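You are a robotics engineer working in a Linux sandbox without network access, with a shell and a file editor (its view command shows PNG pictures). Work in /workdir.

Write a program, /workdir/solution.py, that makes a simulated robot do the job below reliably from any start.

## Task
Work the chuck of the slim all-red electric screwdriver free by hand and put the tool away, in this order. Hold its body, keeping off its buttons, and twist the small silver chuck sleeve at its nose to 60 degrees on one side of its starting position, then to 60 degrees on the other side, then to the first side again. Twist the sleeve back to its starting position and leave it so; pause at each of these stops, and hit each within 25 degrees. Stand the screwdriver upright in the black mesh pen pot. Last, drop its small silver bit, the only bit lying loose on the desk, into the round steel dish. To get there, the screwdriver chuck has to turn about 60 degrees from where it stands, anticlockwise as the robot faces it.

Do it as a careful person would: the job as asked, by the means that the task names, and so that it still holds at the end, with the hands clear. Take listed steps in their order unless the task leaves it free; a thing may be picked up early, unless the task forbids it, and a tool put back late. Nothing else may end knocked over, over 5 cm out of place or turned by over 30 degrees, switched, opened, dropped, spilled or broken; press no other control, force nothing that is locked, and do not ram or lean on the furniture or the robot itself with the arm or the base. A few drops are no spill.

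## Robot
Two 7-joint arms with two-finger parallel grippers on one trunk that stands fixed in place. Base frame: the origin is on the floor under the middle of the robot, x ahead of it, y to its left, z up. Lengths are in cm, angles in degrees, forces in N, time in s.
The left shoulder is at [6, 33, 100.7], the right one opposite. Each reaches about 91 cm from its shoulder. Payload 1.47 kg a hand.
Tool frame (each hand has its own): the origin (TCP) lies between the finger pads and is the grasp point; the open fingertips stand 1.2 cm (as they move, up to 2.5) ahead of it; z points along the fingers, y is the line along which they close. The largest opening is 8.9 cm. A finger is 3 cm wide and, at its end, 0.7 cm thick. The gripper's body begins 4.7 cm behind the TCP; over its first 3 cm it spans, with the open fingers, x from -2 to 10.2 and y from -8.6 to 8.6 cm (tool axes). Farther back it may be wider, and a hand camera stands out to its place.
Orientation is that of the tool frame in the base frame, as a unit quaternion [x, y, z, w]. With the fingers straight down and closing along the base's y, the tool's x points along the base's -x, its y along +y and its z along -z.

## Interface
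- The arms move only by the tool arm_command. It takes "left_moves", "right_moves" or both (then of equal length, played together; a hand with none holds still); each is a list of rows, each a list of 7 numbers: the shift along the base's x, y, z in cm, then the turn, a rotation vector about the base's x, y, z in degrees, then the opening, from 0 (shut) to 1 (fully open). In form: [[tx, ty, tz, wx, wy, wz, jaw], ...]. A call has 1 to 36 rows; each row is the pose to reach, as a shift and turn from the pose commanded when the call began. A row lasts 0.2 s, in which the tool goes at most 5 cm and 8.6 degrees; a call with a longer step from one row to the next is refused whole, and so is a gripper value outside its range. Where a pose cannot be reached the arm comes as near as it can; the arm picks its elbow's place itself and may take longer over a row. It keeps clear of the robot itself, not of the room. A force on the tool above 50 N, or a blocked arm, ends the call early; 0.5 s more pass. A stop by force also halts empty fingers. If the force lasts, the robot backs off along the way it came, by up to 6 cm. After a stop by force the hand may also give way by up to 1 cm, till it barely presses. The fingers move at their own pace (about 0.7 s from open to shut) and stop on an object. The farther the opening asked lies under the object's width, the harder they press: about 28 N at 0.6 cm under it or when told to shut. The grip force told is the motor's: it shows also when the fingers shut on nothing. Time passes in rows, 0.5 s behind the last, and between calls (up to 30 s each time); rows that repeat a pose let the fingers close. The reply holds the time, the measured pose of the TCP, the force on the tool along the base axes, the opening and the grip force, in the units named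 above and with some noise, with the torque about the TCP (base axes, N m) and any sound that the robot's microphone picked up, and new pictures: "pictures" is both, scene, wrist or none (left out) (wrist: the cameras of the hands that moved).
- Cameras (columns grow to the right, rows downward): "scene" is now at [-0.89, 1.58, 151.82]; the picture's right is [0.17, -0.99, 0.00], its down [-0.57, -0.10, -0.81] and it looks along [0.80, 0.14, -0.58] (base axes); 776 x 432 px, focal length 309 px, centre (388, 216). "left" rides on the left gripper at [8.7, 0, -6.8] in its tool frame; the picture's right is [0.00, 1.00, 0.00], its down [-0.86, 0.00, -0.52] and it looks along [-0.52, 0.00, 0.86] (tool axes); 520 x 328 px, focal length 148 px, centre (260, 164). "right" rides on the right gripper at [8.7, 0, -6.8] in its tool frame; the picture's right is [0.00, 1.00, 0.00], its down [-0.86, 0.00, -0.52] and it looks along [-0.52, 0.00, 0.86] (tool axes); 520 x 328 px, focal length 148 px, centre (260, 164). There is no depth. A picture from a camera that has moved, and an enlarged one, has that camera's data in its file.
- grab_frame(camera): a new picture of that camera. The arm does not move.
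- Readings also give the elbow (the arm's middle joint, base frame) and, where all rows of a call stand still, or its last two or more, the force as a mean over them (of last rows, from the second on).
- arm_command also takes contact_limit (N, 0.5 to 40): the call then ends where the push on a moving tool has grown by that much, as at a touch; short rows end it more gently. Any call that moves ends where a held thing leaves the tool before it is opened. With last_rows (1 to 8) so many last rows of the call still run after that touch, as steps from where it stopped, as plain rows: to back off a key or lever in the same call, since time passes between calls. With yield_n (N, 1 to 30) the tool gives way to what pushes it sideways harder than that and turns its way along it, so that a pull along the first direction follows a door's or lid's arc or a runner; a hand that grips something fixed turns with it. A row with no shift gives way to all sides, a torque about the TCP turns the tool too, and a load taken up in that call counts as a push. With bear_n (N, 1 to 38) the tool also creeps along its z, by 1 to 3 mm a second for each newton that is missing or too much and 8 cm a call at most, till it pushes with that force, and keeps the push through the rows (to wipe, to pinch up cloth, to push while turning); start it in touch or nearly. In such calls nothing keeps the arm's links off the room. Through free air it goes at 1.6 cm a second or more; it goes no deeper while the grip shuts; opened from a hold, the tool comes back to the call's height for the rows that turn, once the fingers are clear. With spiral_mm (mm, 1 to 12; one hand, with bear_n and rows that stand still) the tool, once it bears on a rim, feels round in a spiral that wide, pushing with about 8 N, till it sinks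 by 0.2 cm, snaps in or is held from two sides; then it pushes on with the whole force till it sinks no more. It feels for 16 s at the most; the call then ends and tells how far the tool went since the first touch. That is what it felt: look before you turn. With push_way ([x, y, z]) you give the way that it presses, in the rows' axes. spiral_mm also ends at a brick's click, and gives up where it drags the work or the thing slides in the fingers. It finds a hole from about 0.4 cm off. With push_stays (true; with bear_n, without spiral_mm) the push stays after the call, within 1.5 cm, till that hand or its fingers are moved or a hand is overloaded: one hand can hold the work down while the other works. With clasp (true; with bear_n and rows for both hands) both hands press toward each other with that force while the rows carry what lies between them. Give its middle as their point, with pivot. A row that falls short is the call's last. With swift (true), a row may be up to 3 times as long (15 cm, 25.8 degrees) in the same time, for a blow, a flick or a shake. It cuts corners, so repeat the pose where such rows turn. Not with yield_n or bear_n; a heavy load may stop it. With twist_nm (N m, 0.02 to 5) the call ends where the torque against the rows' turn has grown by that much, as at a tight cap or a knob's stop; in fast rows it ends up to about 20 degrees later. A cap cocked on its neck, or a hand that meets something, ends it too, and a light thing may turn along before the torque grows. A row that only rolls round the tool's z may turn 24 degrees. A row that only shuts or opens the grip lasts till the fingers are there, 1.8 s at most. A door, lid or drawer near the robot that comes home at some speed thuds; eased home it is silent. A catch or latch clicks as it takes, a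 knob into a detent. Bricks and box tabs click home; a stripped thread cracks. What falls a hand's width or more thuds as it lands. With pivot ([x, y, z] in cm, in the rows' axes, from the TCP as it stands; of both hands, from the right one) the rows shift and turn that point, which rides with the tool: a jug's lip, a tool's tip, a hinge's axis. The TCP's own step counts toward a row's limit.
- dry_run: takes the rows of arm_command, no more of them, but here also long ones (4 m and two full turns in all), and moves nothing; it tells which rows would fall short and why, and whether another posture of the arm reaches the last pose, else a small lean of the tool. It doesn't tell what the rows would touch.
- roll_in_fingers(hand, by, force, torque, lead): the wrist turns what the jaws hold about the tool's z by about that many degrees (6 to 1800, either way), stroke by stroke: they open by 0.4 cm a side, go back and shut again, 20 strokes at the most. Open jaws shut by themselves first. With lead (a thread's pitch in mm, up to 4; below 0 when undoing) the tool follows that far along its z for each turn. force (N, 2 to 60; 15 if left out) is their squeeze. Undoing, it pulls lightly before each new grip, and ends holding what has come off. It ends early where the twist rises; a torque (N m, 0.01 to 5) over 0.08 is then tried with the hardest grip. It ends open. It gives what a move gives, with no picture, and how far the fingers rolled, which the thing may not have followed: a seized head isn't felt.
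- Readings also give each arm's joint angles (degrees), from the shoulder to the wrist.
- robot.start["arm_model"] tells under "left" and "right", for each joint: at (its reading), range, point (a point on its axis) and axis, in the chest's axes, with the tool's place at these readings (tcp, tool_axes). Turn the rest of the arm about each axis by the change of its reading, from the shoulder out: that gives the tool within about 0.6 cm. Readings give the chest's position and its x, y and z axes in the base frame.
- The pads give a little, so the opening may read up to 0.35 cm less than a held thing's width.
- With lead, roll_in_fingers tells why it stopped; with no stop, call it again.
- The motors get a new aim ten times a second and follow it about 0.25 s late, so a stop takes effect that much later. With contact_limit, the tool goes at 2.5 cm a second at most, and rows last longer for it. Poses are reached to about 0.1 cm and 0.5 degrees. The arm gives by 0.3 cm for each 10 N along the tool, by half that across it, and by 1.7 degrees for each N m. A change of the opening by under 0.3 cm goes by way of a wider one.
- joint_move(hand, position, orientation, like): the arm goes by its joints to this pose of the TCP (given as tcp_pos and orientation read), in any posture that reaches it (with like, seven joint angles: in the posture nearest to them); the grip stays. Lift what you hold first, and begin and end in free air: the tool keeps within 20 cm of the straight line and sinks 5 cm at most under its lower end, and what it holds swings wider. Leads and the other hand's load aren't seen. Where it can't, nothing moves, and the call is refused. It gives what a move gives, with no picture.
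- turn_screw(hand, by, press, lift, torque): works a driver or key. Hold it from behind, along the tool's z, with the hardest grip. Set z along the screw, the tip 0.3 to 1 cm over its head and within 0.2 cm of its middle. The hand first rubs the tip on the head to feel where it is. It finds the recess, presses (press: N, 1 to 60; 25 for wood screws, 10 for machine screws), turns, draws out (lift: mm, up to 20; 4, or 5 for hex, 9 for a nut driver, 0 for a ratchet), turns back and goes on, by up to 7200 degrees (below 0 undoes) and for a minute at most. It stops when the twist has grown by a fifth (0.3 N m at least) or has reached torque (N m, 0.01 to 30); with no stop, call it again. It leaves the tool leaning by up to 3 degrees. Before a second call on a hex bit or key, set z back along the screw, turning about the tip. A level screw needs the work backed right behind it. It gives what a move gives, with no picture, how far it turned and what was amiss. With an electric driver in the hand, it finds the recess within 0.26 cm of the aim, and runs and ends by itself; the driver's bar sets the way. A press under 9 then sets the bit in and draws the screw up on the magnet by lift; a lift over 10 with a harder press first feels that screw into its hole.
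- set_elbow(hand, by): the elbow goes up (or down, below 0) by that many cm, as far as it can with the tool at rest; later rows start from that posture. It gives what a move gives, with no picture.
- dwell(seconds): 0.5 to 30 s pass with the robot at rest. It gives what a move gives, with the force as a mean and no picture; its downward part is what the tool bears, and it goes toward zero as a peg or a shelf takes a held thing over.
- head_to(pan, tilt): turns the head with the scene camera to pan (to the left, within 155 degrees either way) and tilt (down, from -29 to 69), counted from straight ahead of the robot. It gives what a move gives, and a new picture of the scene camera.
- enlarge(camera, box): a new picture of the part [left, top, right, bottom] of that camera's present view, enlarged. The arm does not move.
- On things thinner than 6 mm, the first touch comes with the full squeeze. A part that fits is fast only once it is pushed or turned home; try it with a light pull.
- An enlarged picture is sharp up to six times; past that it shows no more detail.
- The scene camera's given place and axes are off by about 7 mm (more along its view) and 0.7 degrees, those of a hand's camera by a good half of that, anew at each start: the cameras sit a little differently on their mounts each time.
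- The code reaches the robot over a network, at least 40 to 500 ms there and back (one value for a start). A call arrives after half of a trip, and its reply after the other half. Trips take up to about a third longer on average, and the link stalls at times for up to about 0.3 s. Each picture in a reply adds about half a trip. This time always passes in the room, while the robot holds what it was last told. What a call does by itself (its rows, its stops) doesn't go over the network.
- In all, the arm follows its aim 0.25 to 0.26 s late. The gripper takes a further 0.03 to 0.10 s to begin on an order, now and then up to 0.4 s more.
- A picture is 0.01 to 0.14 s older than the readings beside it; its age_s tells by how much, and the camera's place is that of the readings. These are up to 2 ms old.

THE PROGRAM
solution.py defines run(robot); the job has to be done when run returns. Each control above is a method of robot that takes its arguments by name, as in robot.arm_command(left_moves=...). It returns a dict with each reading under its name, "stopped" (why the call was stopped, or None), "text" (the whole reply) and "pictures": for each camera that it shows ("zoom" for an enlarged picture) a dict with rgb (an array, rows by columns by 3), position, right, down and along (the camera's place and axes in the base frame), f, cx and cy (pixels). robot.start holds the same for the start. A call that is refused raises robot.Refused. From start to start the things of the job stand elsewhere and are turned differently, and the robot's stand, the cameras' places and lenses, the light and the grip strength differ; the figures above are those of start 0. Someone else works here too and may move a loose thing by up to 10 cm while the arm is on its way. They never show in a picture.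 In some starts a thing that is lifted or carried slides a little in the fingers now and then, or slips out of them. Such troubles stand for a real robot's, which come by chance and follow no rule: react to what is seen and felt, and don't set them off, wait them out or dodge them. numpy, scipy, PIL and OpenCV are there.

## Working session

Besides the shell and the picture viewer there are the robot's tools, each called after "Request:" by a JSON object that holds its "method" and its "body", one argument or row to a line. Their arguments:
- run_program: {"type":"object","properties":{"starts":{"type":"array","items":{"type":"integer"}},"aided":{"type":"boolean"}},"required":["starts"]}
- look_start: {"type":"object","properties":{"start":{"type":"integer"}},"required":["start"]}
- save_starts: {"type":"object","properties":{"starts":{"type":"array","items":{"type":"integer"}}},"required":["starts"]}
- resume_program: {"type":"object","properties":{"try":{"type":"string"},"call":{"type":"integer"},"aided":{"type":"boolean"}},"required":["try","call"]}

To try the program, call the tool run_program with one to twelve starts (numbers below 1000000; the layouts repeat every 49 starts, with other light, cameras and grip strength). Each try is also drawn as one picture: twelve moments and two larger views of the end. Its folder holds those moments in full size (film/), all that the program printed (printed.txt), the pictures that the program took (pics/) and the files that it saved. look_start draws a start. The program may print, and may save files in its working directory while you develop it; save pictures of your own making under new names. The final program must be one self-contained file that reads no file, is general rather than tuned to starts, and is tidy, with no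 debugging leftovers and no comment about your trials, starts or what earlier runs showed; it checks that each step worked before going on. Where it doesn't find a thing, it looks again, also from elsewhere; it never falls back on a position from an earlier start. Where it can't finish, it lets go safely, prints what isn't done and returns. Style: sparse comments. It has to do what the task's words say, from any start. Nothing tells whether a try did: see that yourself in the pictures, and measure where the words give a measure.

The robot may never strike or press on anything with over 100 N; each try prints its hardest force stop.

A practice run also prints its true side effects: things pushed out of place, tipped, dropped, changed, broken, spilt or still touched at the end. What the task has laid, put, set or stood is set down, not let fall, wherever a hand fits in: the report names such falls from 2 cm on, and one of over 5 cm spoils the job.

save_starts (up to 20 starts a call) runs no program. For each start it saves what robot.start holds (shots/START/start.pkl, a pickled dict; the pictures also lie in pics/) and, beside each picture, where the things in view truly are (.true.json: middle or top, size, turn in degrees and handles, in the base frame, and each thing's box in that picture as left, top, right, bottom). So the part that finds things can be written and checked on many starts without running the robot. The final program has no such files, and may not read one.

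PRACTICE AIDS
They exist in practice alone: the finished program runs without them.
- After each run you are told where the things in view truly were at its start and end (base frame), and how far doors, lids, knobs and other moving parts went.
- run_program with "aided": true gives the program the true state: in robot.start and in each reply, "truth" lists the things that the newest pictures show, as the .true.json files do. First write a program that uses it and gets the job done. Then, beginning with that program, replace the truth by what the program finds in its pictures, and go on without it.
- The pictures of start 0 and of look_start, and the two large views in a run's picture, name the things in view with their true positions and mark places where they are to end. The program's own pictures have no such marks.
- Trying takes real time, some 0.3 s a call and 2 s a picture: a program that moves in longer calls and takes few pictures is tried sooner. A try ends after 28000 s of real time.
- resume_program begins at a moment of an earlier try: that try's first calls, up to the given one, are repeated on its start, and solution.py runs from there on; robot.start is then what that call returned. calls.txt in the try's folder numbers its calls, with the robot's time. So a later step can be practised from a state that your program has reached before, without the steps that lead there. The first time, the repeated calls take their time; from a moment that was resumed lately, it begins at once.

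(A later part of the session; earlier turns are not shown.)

View /workdir/runs/034_start106/film.png

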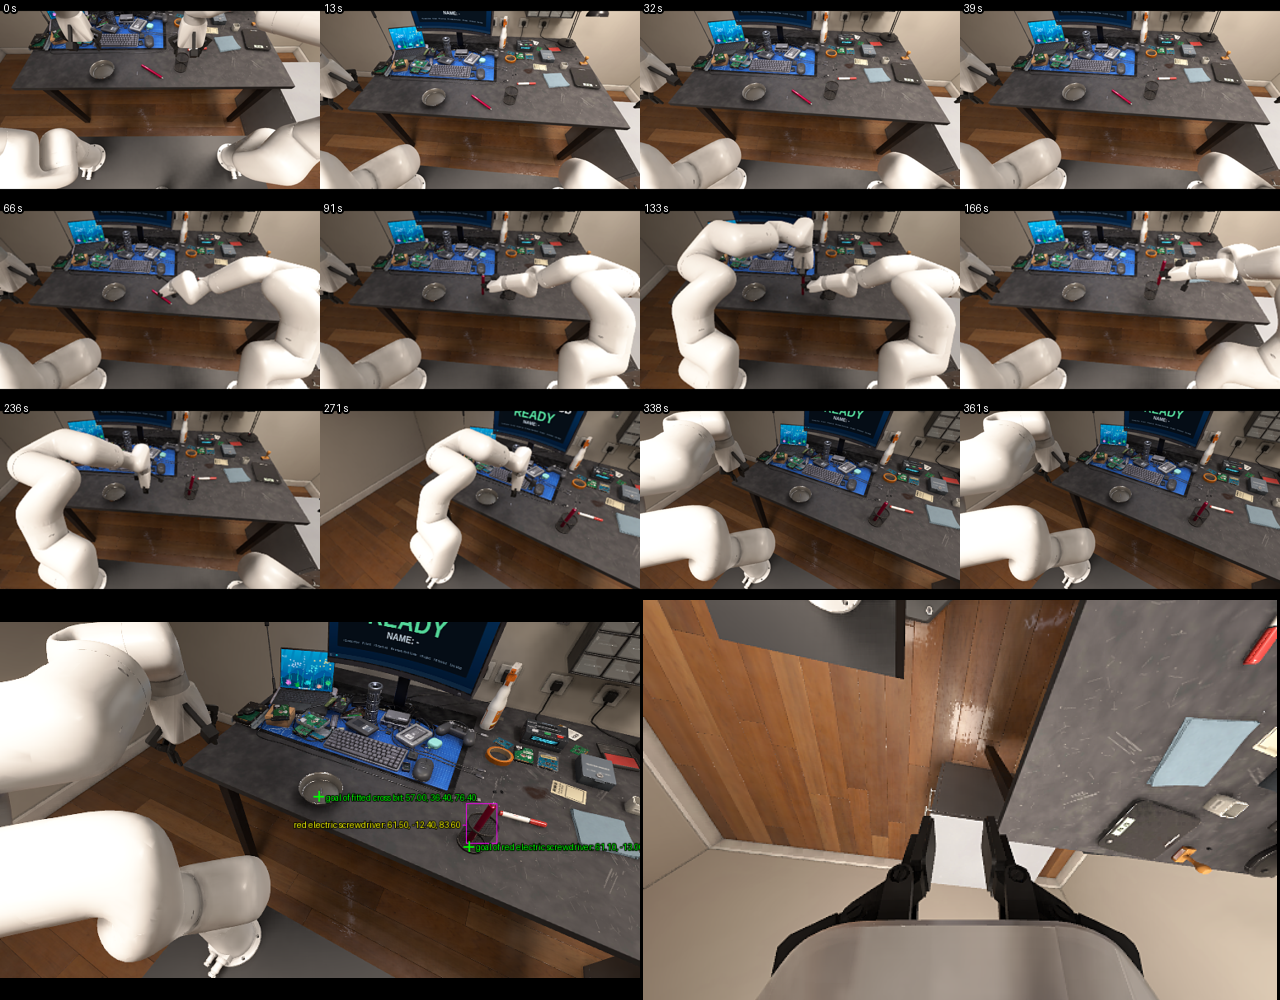

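Request:
{"method": "run_program", "body": {
  "starts": [110,111,112,113,114,115,116,117,118,119,120,121]
}}

```text
start 110: the program ran to its end; ended at 200 s after 153 calls; force stops 0; side effects: none; picture: runs/035_start110/film.png
truly, at the start (base frame, cm): red electric screwdriver middle [43.9, -2.8, 75.9], turned 165.0 degrees; pen pot top [57.3, -17.3, 75.4], turned -123.0 degrees; dish top [47.5, 40.3, 76.4], turned 131.0 degrees; pen pot middle [57.3, -17.3, 79.9], turned -123.0 degrees; black adapter plug middle [69.5, -10.6, 75.4], turned -160.0 degrees; steel parts dish middle [47.5, 40.3, 77.1], turned 131.0 degrees; marker pen middle [67.5, -26.0, 75.9], turned -84.0 degrees; black wireless mouse middle [74.9, 8.2, 77.2], turned -86.0 degrees; mouse menu button middle [77.5, 7.2, 78.7], slid to -0.0 (shut 0.0, open 0.1); mouse main button middle [77.4, 9.6, 78.7], slid to -0.0 (shut 0.0, open 0.1)
truly, at the end (base frame, cm): red electric screwdriver middle [58.3, -17.5, 83.6], turned 150.0 degrees; pen pot top [57.3, -17.1, 75.4], turned -125.0 degrees; fitted cross bit middle [47.5, 40.1, 76.6], turned -60.0 degrees; dish top [47.5, 40.3, 76.4], turned 131.0 degrees; steel parts dish middle [47.5, 40.3, 77.1], turned 131.0 degrees
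truly, parts that move: mouse menu button slides from 0 (shut) to 1 (open) mm: -0 at the start, -0 to -0 on the way, -0 at the end; mouse main button slides from 0 (shut) to 1 (open) mm: -0 at the start, -0 to -0 on the way, -0 at the end; mouse wheel turns from 0 (shut) to 360 (open) degrees: 0 at the start, 0 to 0 on the way, 0 at the end; screwdriver chuck turns from 0 (shut) to 360 (open) degrees: 0 at the start, -60 to 59.8 on the way, -0.1 at the end; screwdriver loosen button slides from 0 (shut) to 1 (open) mm: -0 at the start, -0 to -0 on the way, -0 at the end; screwdriver tighten button slides from 0 (shut) to 1 (open) mm: -0 at the start, -0 to -0 on the way, -0 at the end; keyboard right arrow key slides from 0 (shut) to 3 (open) mm: -0 at the start, -0 to -0 on the way, -0 at the end; keyboard down arrow key slides from 0 (shut) to 3 (open) mm: -0 at the start, -0 to -0 on the way, -0 at the end
The chuck is worked free, the screwdriver stands in the pot and the bit lies in the dish.

start 111: the program ran to its end; ended at 227 s after 175 calls; force stops 0; side effects: none; picture: runs/035_start111/film.png
truly, at the start (base frame, cm): red electric screwdriver middle [31.8, -7.4, 75.9], turned 135.0 degrees; screwdriver chuck middle [25.6, -1.3, 75.9], turned to 0.0 degrees (shut 0.0, open 360.0); pen pot top [47.5, -19.4, 75.4], turned -55.0 degrees; fitted cross bit middle [36.6, 15.0, 75.2], turned -90.0 degrees; dish top [44.2, 25.1, 76.4], turned 16.0 degrees; pen pot middle [47.5, -19.4, 79.9], turned -55.0 degrees; marker pen middle [57.5, -26.0, 75.9], turned -84.0 degrees; black adapter plug middle [59.5, -10.6, 75.4], turned -160.0 degrees; steel parts dish middle [44.2, 25.1, 77.1], turned 16.0 degrees; free grey cable end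 middle [72.7, -10.5, 75.3], turned 172.0 degrees; mouse menu button middle [67.5, 7.2, 78.7], slid to -0.0 (shut 0.0, open 0.1); black wireless mouse middle [64.9, 8.2, 77.2], turned -86.0 degrees; keyboard right arrow key middle [61.4, 17.8, 77.1], slid to -0.0 (shut 0.0, open 0.3); keyboard down arrow key middle [61.4, 19.7, 77.1], slid to -0.0 (shut 0.0, open 0.3); mouse main button middle [67.4, 9.6, 78.7], slid to -0.0 (shut 0.0, open 0.1); keyboard left arrow key middle [61.4, 21.6, 77.1], slid to -0.0 (shut 0.0, open 0.3)
truly, at the end (base frame, cm): red electric screwdriver middle [48.2, -19.5, 83.6], turned -166.0 degrees; pen pot top [47.5, -19.2, 75.4], turned -57.0 degrees; fitted cross bit middle [44.3, 24.8, 76.6], turned -62.0 degrees; dish top [44.2, 25.1, 76.4], turned 16.0 degrees; drive adapter cable middle [55.7, 38.3, 75.5]; keyboard control key middle [61.6, 46.2, 77.1], slid to -0.0 (shut 0.0, open 0.3)
truly, parts that move: screwdriver chuck turns from 0 (shut) to 360 (open) degrees: 0 at the start, -60.6 to 59.5 on the way, -0.6 at the end; mouse menu button slides from 0 (shut) to 1 (open) mm: -0 at the start, -0 to -0 on the way, -0 at the end; keyboard right arrow key slides from 0 (shut) to 3 (open) mm: -0 at the start, -0 to -0 on the way, -0 at the end; keyboard down arrow key slides from 0 (shut) to 3 (open) mm: -0 at the start, -0 to -0 on the way, -0 at the end; mouse main button slides from 0 (shut) to 1 (open) mm: -0 at the start, -0 to -0 on the way, -0 at the end; keyboard left arrow key slides from 0 (shut) to 3 (open) mm: -0 at the start, -0 to -0 on the way, -0 at the end; mouse wheel turns from 0 (shut) to 360 (open) degrees: 0 at the start, 0 to 0 on the way, 0 at the end; keyboard control key slides from 0 (shut) to 3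 (open) mm: -0 at the start, -0 to -0 on the way, -0 at the end
Setback: the right arm was stopped (right hand): the held thing left the tool; the commanded pose is now the measured one.
The chuck is worked free, the screwdriver stands in the pot and the bit lies in the dish.

start 112: the program ran to its end; ended at 169 s after 145 calls; force stops 0; side effects: none; picture: runs/035_start112/film.png
truly, at the start (base frame, cm): red electric screwdriver middle [68.8, 3.7, 75.9], turned 123.0 degrees; pen pot top [53.5, -16.9, 75.4], turned 55.0 degrees; dish top [59.1, 45.6, 76.4], turned -135.0 degrees; pen pot middle [53.5, -16.9, 79.9], turned 55.0 degrees; black adapter plug middle [79.5, -10.6, 75.4], turned -160.0 degrees; marker pen middle [77.5, -26.0, 75.9], turned -84.0 degrees
truly, at the end (base frame, cm): red electric screwdriver middle [53.9, -17.6, 83.6], turned -106.0 degrees; pen pot top [53.5, -16.9, 75.4], turned 55.0 degrees; fitted cross bit middle [59.7, 46.1, 76.6], turned -62.0 degrees; dish top [59.1, 45.6, 76.4], turned -135.0 degrees; steel parts dish middle [59.1, 45.6, 77.1], turned -135.0 degrees
truly, parts that move: screwdriver chuck turns from 0 (shut) to 360 (open) degrees: 0 at the start, -60.3 to 60.2 on the way, -0 at the end; keyboard space key slides from 0 (shut) to 3 (open) mm: -0 at the start, -0 to -0 on the way, -0 at the end; keyboard second alt key slides from 0 (shut) to 3 (open) mm: -0 at the start, -0 to -0 on the way, -0 at the end; keyboard fn key slides from 0 (shut) to 3 (open) mm: -0 at the start, -0 to -0 on the way, -0 at the end; keyboard second control key slides from 0 (shut) to 3 (open) mm: -0 at the start, -0 to -0 on the way, -0 at the end; keyboard left arrow key slides from 0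 (shut) to 3 (open) mm: -0 at the start, -0 to -0 on the way, -0 at the end; keyboard alt key slides from 0 (shut) to 3 (open) mm: -0 at the start, -0 to -0 on the way, -0 at the end; keyboard down arrow key slides from 0 (shut) to 3 (open) mm: -0 at the start, -0 to -0 on the way, -0 at the end
The chuck is worked free, the screwdriver stands in the pot and the bit lies in the dish.

start 113: the program ran to its end; ended at 221 s after 181 calls; force stops 0; side effects: none; picture: runs/035_start113/film.png
truly, at the start (base frame, cm): red electric screwdriver middle [61.8, 5.5, 75.9], turned -178.0 degrees; pen pot top [73.3, -12.6, 75.4], turned -10.0 degrees; dish top [66.2, 48.2, 76.4], turned 69.0 degrees
truly, at the end (base frame, cm): red electric screwdriver middle [74.4, -12.9, 83.6], turned 163.0 degrees; pen pot top [73.3, -12.6, 75.4], turned -10.0 degrees; fitted cross bit middle [66.1, 47.8, 76.6], turned -62.0 degrees; dish top [66.2, 48.2, 76.4], turned 69.0 degrees
truly, parts that move: screwdriver chuck turns from 0 (shut) to 360 (open) degrees: 0 at the start, -59.6 to 60.3 on the way, 0.4 at the end; screwdriver tighten button slides from 0 (shut) to 1 (open) mm: -0 at the start, -0 to -0 on the way, -0 at the end; screwdriver loosen button slides from 0 (shut) to 1 (open) mm: -0 at the start, -0 to -0 on the way, -0 at the end; keyboard enter key slides from 0 (shut) to 3 (open) mm: -0 at the start, -0 to -0 on the way, -0 at the end; keyboard space key slides from 0 (shut) to 3 (open) mm: -0 at the start, -0 to -0 on the way, -0 at the end; keyboard right arrow key slides from 0 (shut) to 3 (open) mm: -0 at the start, -0 to -0 on the way, -0 at the end; keyboard down arrow key slides from 0 (shut) to 3 (open) mm: -0 at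 the start, -0 to -0 on the way, -0 at the end; keyboard left arrow key slides from 0 (shut) to 3 (open) mm: -0 at the start, -0 to -0 on the way, -0 at the end
Setback: the screwdriver slipped out.
The chuck is worked free, the screwdriver stands in the pot and the bit lies in the dish.

start 114: the program ran to its end; ended at 200 s after 155 calls; force stops 0; side effects: none; picture: runs/035_start114/film.png
truly, at the start (base frame, cm): red electric screwdriver middle [48.3, -7.8, 75.9], turned 142.0 degrees; pen pot top [64.0, -24.1, 75.4], turned 153.0 degrees; dish top [55.5, 33.3, 76.4], turned -20.0 degrees; steel parts dish middle [55.5, 33.3, 77.1], turned -20.0 degrees; drive adapter cable middle [70.7, 33.3, 75.5]; pen pot middle [64.0, -24.1, 79.9], turned 153.0 degrees; keyboard space key middle [76.5, 29.3, 77.1], slid to -0.0 (shut 0.0, open 0.3); keyboard second shift key middle [78.3, 17.4, 77.2], slid to -0.0 (shut 0.0, open 0.3); keyboard enter key middle [80.2, 15.9, 77.4], slid to -0.0 (shut 0.0, open 0.3)
truly, at the end (base frame, cm): red electric screwdriver middle [65.0, -24.5, 83.6], turned -29.0 degrees; pen pot top [64.0, -24.1, 75.4], turned 153.0 degrees; fitted cross bit middle [55.3, 33.2, 76.6], turned -62.0 degrees; dish top [55.5, 33.3, 76.4], turned -20.0 degrees
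truly, parts that move: keyboard space key slides from 0 (shut) to 3 (open) mm: -0 at the start, -0 to -0 on the way, -0 at the end; keyboard second shift key slides from 0 (shut) to 3 (open) mm: -0 at the start, -0 to -0 on the way, -0 at the end; keyboard enter key slides from 0 (shut) to 3 (open) mm: -0 at the start, -0 to -0 on the way, -0 at the end; keyboard second control key slides from 0 (shut) to 3 (open) mm: -0 at the start, -0 to -0 on the way, -0 at the end; keyboard fn key slides from 0 (shut) to 3 (open) mm: -0 at the start, -0 to -0 on the way, -0 at the end; keyboard left arrow key slides from 0 (shut) to 3 (open) mm: -0 at the start, -0 to -0 on the way, -0 at the end; keyboard second alt key slides from 0 (shut) to 3 (open) mm: -0 at the start, -0 to -0 on the way, -0 at the end; keyboard down arrow key slides from 0 (shut) to 3 (open) mm: -0 at the start, -0 to -0 on the way, -0 at the end
The chuck is worked free, the screwdriver stands in the pot and the bit lies in the dish.

start 115: the program ran to its end; ended at 191 s after 149 calls; force stops 0; side effects: none; picture: runs/035_start115/film.png
truly, at the start (base frame, cm): red electric screwdriver middle [56.9, -3.0, 75.9], turned 125.0 degrees; pen pot top [61.3, -33.1, 75.4], turned 167.0 degrees; dish top [53.1, 34.6, 76.4], turned 113.0 degrees; steel parts dish middle [53.1, 34.6, 77.1], turned 113.0 degrees; pen pot middle [61.3, -33.1, 79.9], turned 167.0 degrees; black adapter plug middle [74.5, -15.6, 75.4], turned -160.0 degrees; drive adapter cable middle [70.7, 33.3, 75.5]; marker pen middle [72.5, -31.0, 75.9], turned -84.0 degrees; keyboard second control key middle [76.4, 18.6, 77.1], slid to -0.0 (shut 0.0, open 0.3); keyboard left arrow key middle [76.4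, 16.6, 77.1], slid to -0.0 (shut 0.0, open 0.3); keyboard down arrow key middle [76.4, 14.7, 77.1], slid to -0.0 (shut 0.0, open 0.3); keyboard space key middle [76.5, 29.3, 77.1], slid to -0.0 (shut 0.0, open 0.3)
truly, at the end (base frame, cm): red electric screwdriver middle [61.8, -33.7, 83.6], turned 114.0 degrees; pen pot top [61.4, -33.0, 75.4], turned 166.0 degrees; fitted cross bit middle [53.0, 35.1, 76.6], turned -61.0 degrees; dish top [53.1, 34.6, 76.4], turned 113.0 degrees; steel parts dish middle [53.1, 34.6, 77.1], turned 113.0 degrees
truly, parts that move: keyboard second control key slides from 0 (shut) to 3 (open) mm: -0 at the start, -0 to -0 on the way, -0 at the end; keyboard left arrow key slides from 0 (shut) to 3 (open) mm: -0 at the start, -0 to -0 on the way, -0 at the end; keyboard down arrow key slides from 0 (shut) to 3 (open) mm: -0 at the start, -0 to -0 on the way, -0 at the end; keyboard space key slides from 0 (shut) to 3 (open) mm: -0 at the start, -0 to -0 on the way, -0 at the end; keyboard fn key slides from 0 (shut) to 3 (open) mm: -0 at the start, -0 to -0 on the way, -0 at the end; keyboard second alt key slides from 0 (shut) to 3 (open) mm: -0 at the start, -0 to -0 on the way, -0 at the end; keyboard right arrow key slides from 0 (shut) to 3 (open) mm: -0 at the start, -0 to -0 on the way, -0 at the end; screwdriver chuck turns from 0 (shut) to 360 (open) degrees: 0 at the start, -60.3 to 59.9 on the way, -0.5 at the end
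The chuck is worked free, the screwdriver stands in the pot and the bit lies in the dish.

start 116: the program ran to its end; ended at 228 s after 158 calls; force stops 0; side effects: none; picture: runs/035_start116/film.png
truly, at the start (base frame, cm): red electric screwdriver middle [53.6, -4.4, 75.9], turned -111.0 degrees; pen pot top [52.7, -26.0, 75.4], turned -51.0 degrees; dish top [47.0, 25.2, 76.4], turned 5.0 degrees; steel parts dish middle [47.0, 25.2, 77.1], turned 5.0 degrees; pen pot middle [52.7, -26.0, 79.9], turned -51.0 degrees; drive adapter cable middle [70.7, 33.3, 75.5]; keyboard second shift key middle [78.3, 17.3, 77.2], slid to -0.0 (shut 0.0, open 0.3); keyboard space key middle [76.5, 29.3, 77.1], slid to -0.0 (shut 0.0, open 0.3); keyboard enter key middle [80.2, 15.9, 77.4], slid to -0.0 (shut 0.0, open 0.3); small pocket drive middle [79.3, 9.3, 76.0], turned -77.0 degrees; black adapter plug middle [74.5, -15.6, 75.4], turned -160.0 degrees; marker pen middle [72.5, -31.0, 75.9], turned -84.0 degrees; black wireless mouse middle [79.9, 3.2, 77.2], turned -86.0 degrees; keyboard backslash key middle [82.1, 15.2, 77.5], slid to -0.0 (shut 0.0, open 0.3)
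truly, at the end (base frame, cm): red electric screwdriver middle [52.7, -24.9, 83.6], turned 61.0 degrees; pen pot top [52.7, -26.0, 75.4], turned -51.0 degrees; fitted cross bit middle [47.0, 25.5, 76.6], turned -61.0 degrees; dish top [47.0, 25.2, 76.4], turned 5.0 degrees
truly, parts that move: keyboard second shift key slides from 0 (shut) to 3 (open) mm: -0 at the start, -0 to -0 on the way, -0 at the end; keyboard space key slides from 0 (shut) to 3 (open) mm: -0 at the start, -0 to -0 on the way, -0 at the end; keyboard enter key slides from 0 (shut) to 3 (open) mm: -0 at the start, -0 to -0 on the way, -0 at the end; keyboard backslash key slides from 0 (shut) to 3 (open) mm: -0 at the start, -0 to -0 on the way, -0 at the end; keyboard down arrow key slides from 0 (shut) to 3 (open) mm: -0 at the start, -0 to -0 on the way, -0 at the end; keyboard right arrow key slides from 0 (shut) to 3 (open) mm: -0 at the start, -0 to -0 on the way, -0 at the end; keyboard left arrow key slides from 0 (shut) to 3 (open) mm: -0 at the start, -0 to -0 on the way, -0 at the end; keyboard second control key slides from 0 (shut) to 3 (open) mm: -0 at the start, -0 to -0 on the way, -0 at the end
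The chuck is worked free, the screwdriver stands in the pot and the bit lies in the dish.

start 117: the program ran to its end; ended at 254 s after 204 calls; force stops 0; side effects: none; picture: runs/035_start117/film.png
truly, at the start (base frame, cm): red electric screwdriver middle [72.3, 12.6, 75.9], turned 118.0 degrees; pen pot top [67.7, -2.2, 75.4], turned 23.0 degrees; dish top [66.1, 37.5, 76.4], turned -84.0 degrees; pen pot middle [67.7, -2.2, 79.9], turned 23.0 degrees; steel parts dish middle [66.1, 37.5, 77.1], turned -84.0 degrees
truly, at the end (base frame, cm): red electric screwdriver middle [68.2, -3.0, 83.6], turned -122.0 degrees; fitted cross bit middle [65.5, 37.6, 76.6], turned -63.0 degrees; dish top [66.1, 37.5, 76.4], turned -84.0 degrees
truly, parts that move: screwdriver chuck turns from 0 (shut) to 360 (open) degrees: 0 at the start, -60 to 60.2 on the way, 0.4 at the end; keyboard second alt key slides from 0 (shut) to 3 (open) mm: -0 at the start, -0 to -0 on the way, -0 at the end; keyboard fn key slides from 0 (shut) to 3 (open) mm: -0 at the start, -0 to -0 on the way, -0 at the end; keyboard space key slides from 0 (shut) to 3 (open) mm: -0 at the start, -0 to -0 on the way, -0 at the end; keyboard second control key slides from 0 (shut) to 3 (open) mm: -0 at the start, -0 to -0 on the way, -0 at the end; keyboard right arrow key slides from 0 (shut) to 3 (open) mm: -0 at the start, -0 to -0 on the way, -0 at the end; keyboard down arrow key slides from 0 (shut) to 3 (open) mm: -0 at the start, -0 to -0 on the way, -0 at the end; keyboard page down key slides from 0 (shut) to 3 (open) mm: -0 at the start, -0 to -0 on the way, -0 at the end
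Setback: the bit slipped out.
The chuck is worked free, the screwdriver stands in the pot and the bit lies in the dish.

start 118: the program ran to its end; ended at 222 s after 149 calls; force stops 0; side effects: none; picture: runs/035_start118/film.png
truly, at the start (base frame, cm): red electric screwdriver middle [73.4, -8.4, 75.9], turned -103.0 degrees; pen pot top [70.2, -28.6, 75.4], turned -49.0 degrees; dish top [58.4, 43.2, 76.4], turned -22.0 degrees; steel parts dish middle [58.4, 43.2, 77.1], turned -22.0 degrees
truly, at the end (base frame, cm): red electric screwdriver middle [70.7, -27.7, 83.6], turned -88.0 degrees; pen pot top [70.2, -28.6, 75.4], turned -49.0 degrees; fitted cross bit middle [58.1, 42.7, 76.6], turned -61.0 degrees; dish top [58.4, 43.2, 76.4], turned -22.0 degrees; steel parts dish middle [58.4, 43.2, 77.1], turned -22.0 degrees
truly, parts that move: screwdriver chuck turns from 0 (shut) to 360 (open) degrees: 0 at the start, -60.4 to 59.7 on the way, -0.4 at the end; screwdriver tighten button slides from 0 (shut) to 1 (open) mm: -0 at the start, -0 to -0 on the way, -0 at the end; screwdriver loosen button slides from 0 (shut) to 1 (open) mm: -0 at the start, -0 to -0 on the way, -0 at the end; mouse menu button slides from 0 (shut) to 1 (open) mm: -0 at the start, -0 to -0 on the way, -0 at the end; mouse wheel turns from 0 (shut) to 360 (open) degrees: 0 at the start, 0 to 0 on the way, 0 at the end; mouse main button slides from 0 (shut) to 1 (open) mm: -0 at the start, -0 to -0 on the way, -0 at the end; keyboard right arrow key slides from 0 (shut) to 3 (open) mm: -0 at the start, -0 to -0 on the way, -0 at the end; keyboard down arrow key slides from 0 (shut) to 3 (open) mm: -0 at the start, -0 to -0 on the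 way, -0 at the end
The chuck is worked free, the screwdriver stands in the pot and the bit lies in the dish.

start 119: the program ran to its end; ended at 182 s after 144 calls; force stops 0; side effects: none; picture: runs/035_start119/film.png
truly, at the start (base frame, cm): red electric screwdriver middle [59.7, 15.9, 75.9], turned -160.0 degrees; pen pot top [60.4, -15.5, 75.4], turned -157.0 degrees; dish top [60.4, 49.9, 76.4], turned 167.0 degrees; pen pot middle [60.4, -15.5, 79.9], turned -157.0 degrees; steel parts dish middle [60.4, 49.9, 77.1], turned 167.0 degrees; drive adapter cable middle [75.7, 43.3, 75.5]; marker pen middle [77.5, -21.0, 75.9], turned -84.0 degrees; black adapter plug middle [79.5, -5.6, 75.4], turned -160.0 degrees
truly, at the end (base frame, cm): red electric screwdriver middle [61.2, -15.6, 83.6], turned 178.0 degrees; pen pot top [60.4, -15.5, 75.4], turned -157.0 degrees; fitted cross bit middle [60.1, 49.6, 76.6], turned -62.0 degrees; dish top [60.4, 49.9, 76.4], turned 167.0 degrees; steel parts dish middle [60.4, 49.9, 77.1], turned 167.0 degrees
truly, parts that move: screwdriver chuck turns from 0 (shut) to 360 (open) degrees: 0 at the start, -59.9 to 60.4 on the way, 0.4 at the end; screwdriver loosen button slides from 0 (shut) to 1 (open) mm: -0 at the start, -0 to -0 on the way, -0 at the end; screwdriver tighten button slides from 0 (shut) to 1 (open) mm: -0 at the start, -0 to -0 on the way, -0 at the end; keyboard second shift key slides from 0 (shut) to 3 (open) mm: -0 at the start, -0 to -0 on the way, -0 at the end; keyboard enter key slides from 0 (shut) to 3 (open) mm: -0 at the start, -0 to -0 on the way, -0 at the end; keyboard space key slides from 0 (shut) to 3 (open) mm: -0 at the start, -0 to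 -0 on the way, -0 at the end; keyboard backslash key slides from 0 (shut) to 3 (open) mm: -0 at the start, -0 to -0 on the way, -0 at the end; mouse main button slides from 0 (shut) to 1 (open) mm: -0 at the start, -0 to -0 on the way, -0 at the end
The chuck is worked free, the screwdriver stands in the pot and the bit lies in the dish.

start 120: the program ran to its end; ended at 166 s after 144 calls; force stops 0; side effects: none; picture: runs/035_start120/film.png
truly, at the start (base frame, cm): red electric screwdriver middle [69.6, 13.4, 75.9], turned -109.0 degrees; pen pot top [56.9, -15.9, 75.4], turned 81.0 degrees; dish top [57.1, 41.3, 76.4], turned -72.0 degrees; pen pot middle [56.9, -15.9, 79.9], turned 81.0 degrees; steel parts dish middle [57.1, 41.3, 77.1], turned -72.0 degrees
truly, at the end (base frame, cm): red electric screwdriver middle [57.1, -15.2, 83.6], turned 104.0 degrees; pen pot top [57.1, -16.0, 75.4], turned 83.0 degrees; fitted cross bit middle [56.8, 41.5, 76.6], turned -60.0 degrees; dish top [57.1, 41.3, 76.4], turned -72.0 degrees; steel parts dish middle [57.1, 41.3, 77.1], turned -72.0 degrees
truly, parts that move: screwdriver chuck turns from 0 (shut) to 360 (open) degrees: 0 at the start, -59.6 to 59.7 on the way, 0.2 at the end; screwdriver loosen button slides from 0 (shut) to 1 (open) mm: -0 at the start, -0 to -0 on the way, -0 at the end; screwdriver tighten button slides from 0 (shut) to 1 (open) mm: -0 at the start, -0 to -0 on the way, -0 at the end; keyboard second alt key slides from 0 (shut) to 3 (open) mm: -0 at the start, -0 to -0 on the way, -0 at the end; keyboard fn key slides from 0 (shut) to 3 (open) mm: -0 at the start, -0 to -0 on the way, -0 at the end; keyboard space key slides from 0 (shut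) to 3 (open) mm: -0 at the start, -0 to -0 on the way, -0 at the end; keyboard second control key slides from 0 (shut) to 3 (open) mm: -0 at the start, -0 to -0 on the way, -0 at the end; keyboard left arrow key slides from 0 (shut) to 3 (open) mm: -0 at the start, -0 to -0 on the way, -0 at the end
The chuck is worked free, the screwdriver stands in the pot and the bit lies in the dish.

start 121: the program ran to its end; ended at 193 s after 154 calls; force stops 0; side effects: none; picture: runs/035_start121/film.png
truly, at the start (base frame, cm): red electric screwdriver middle [67.9, -7.4, 75.9], turned 107.0 degrees; pen pot top [49.7, -20.6, 75.4], turned -94.0 degrees; dish top [63.6, 45.1, 76.4], turned 153.0 degrees
truly, at the end (base frame, cm): red electric screwdriver middle [49.2, -21.6, 83.6], turned 101.0 degrees; pen pot top [49.7, -20.6, 75.4], turned -94.0 degrees; fitted cross bit middle [63.5, 45.5, 76.6], turned -62.0 degrees; dish top [63.6, 45.1, 76.4], turned 153.0 degrees
truly, parts that move: screwdriver chuck turns from 0 (shut) to 360 (open) degrees: 0 at the start, -59.7 to 60.4 on the way, -0.1 at the end; mouse menu button slides from 0 (shut) to 1 (open) mm: -0 at the start, -0 to -0 on the way, -0 at the end; mouse wheel turns from 0 (shut) to 360 (open) degrees: 0 at the start, 0 to 0 on the way, 0 at the end; mouse main button slides from 0 (shut) to 1 (open) mm: -0 at the start, -0 to -0 on the way, -0 at the end; keyboard right arrow key slides from 0 (shut) to 3 (open) mm: -0 at the start, -0 to -0 on the way, -0 at the end; screwdriver loosen button slides from 0 (shut) to 1 (open) mm: -0 at the start, -0 to -0 on the way, -0 at the end; screwdriver tighten button slides from 0 (shut) to 1 (open) mm: -0 at the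 start, -0 to -0 on the way, -0 at the end; keyboard down arrow key slides from 0 (shut) to 3 (open) mm: -0 at the start, -0 to -0 on the way, -0 at the end
The chuck is worked free, the screwdriver stands in the pot and the bit lies in the dish.
```

```bash
cd /workdir && cmp solution.py final_v1.py && echo same; wc -l solution.py; grep -nE "open\(|pickle|truth|imwrite|\.save\(" solution.py | head; ls
```

```text
same
1719 solution.py
drv_cache.pkl
ed.py
final_v1.py
hold_cache.pkl
lib.py
m.png
mk.sh
mont.py
pics
runs
shots
sm.sh
solution.py
src
src_bak1
src_bak2
src_bak3
src_v1
start0
t1.py
t_b.py
t_b2.py
t_bit.py
t_cache.py
t_d.py
t_drv.py
t_f.py
t_h.py
t_ik.py
t_p.py
t_p2.py
t_p3.py
t_s.py
t_x.py
tab.py
top_cache.pkl
v
```

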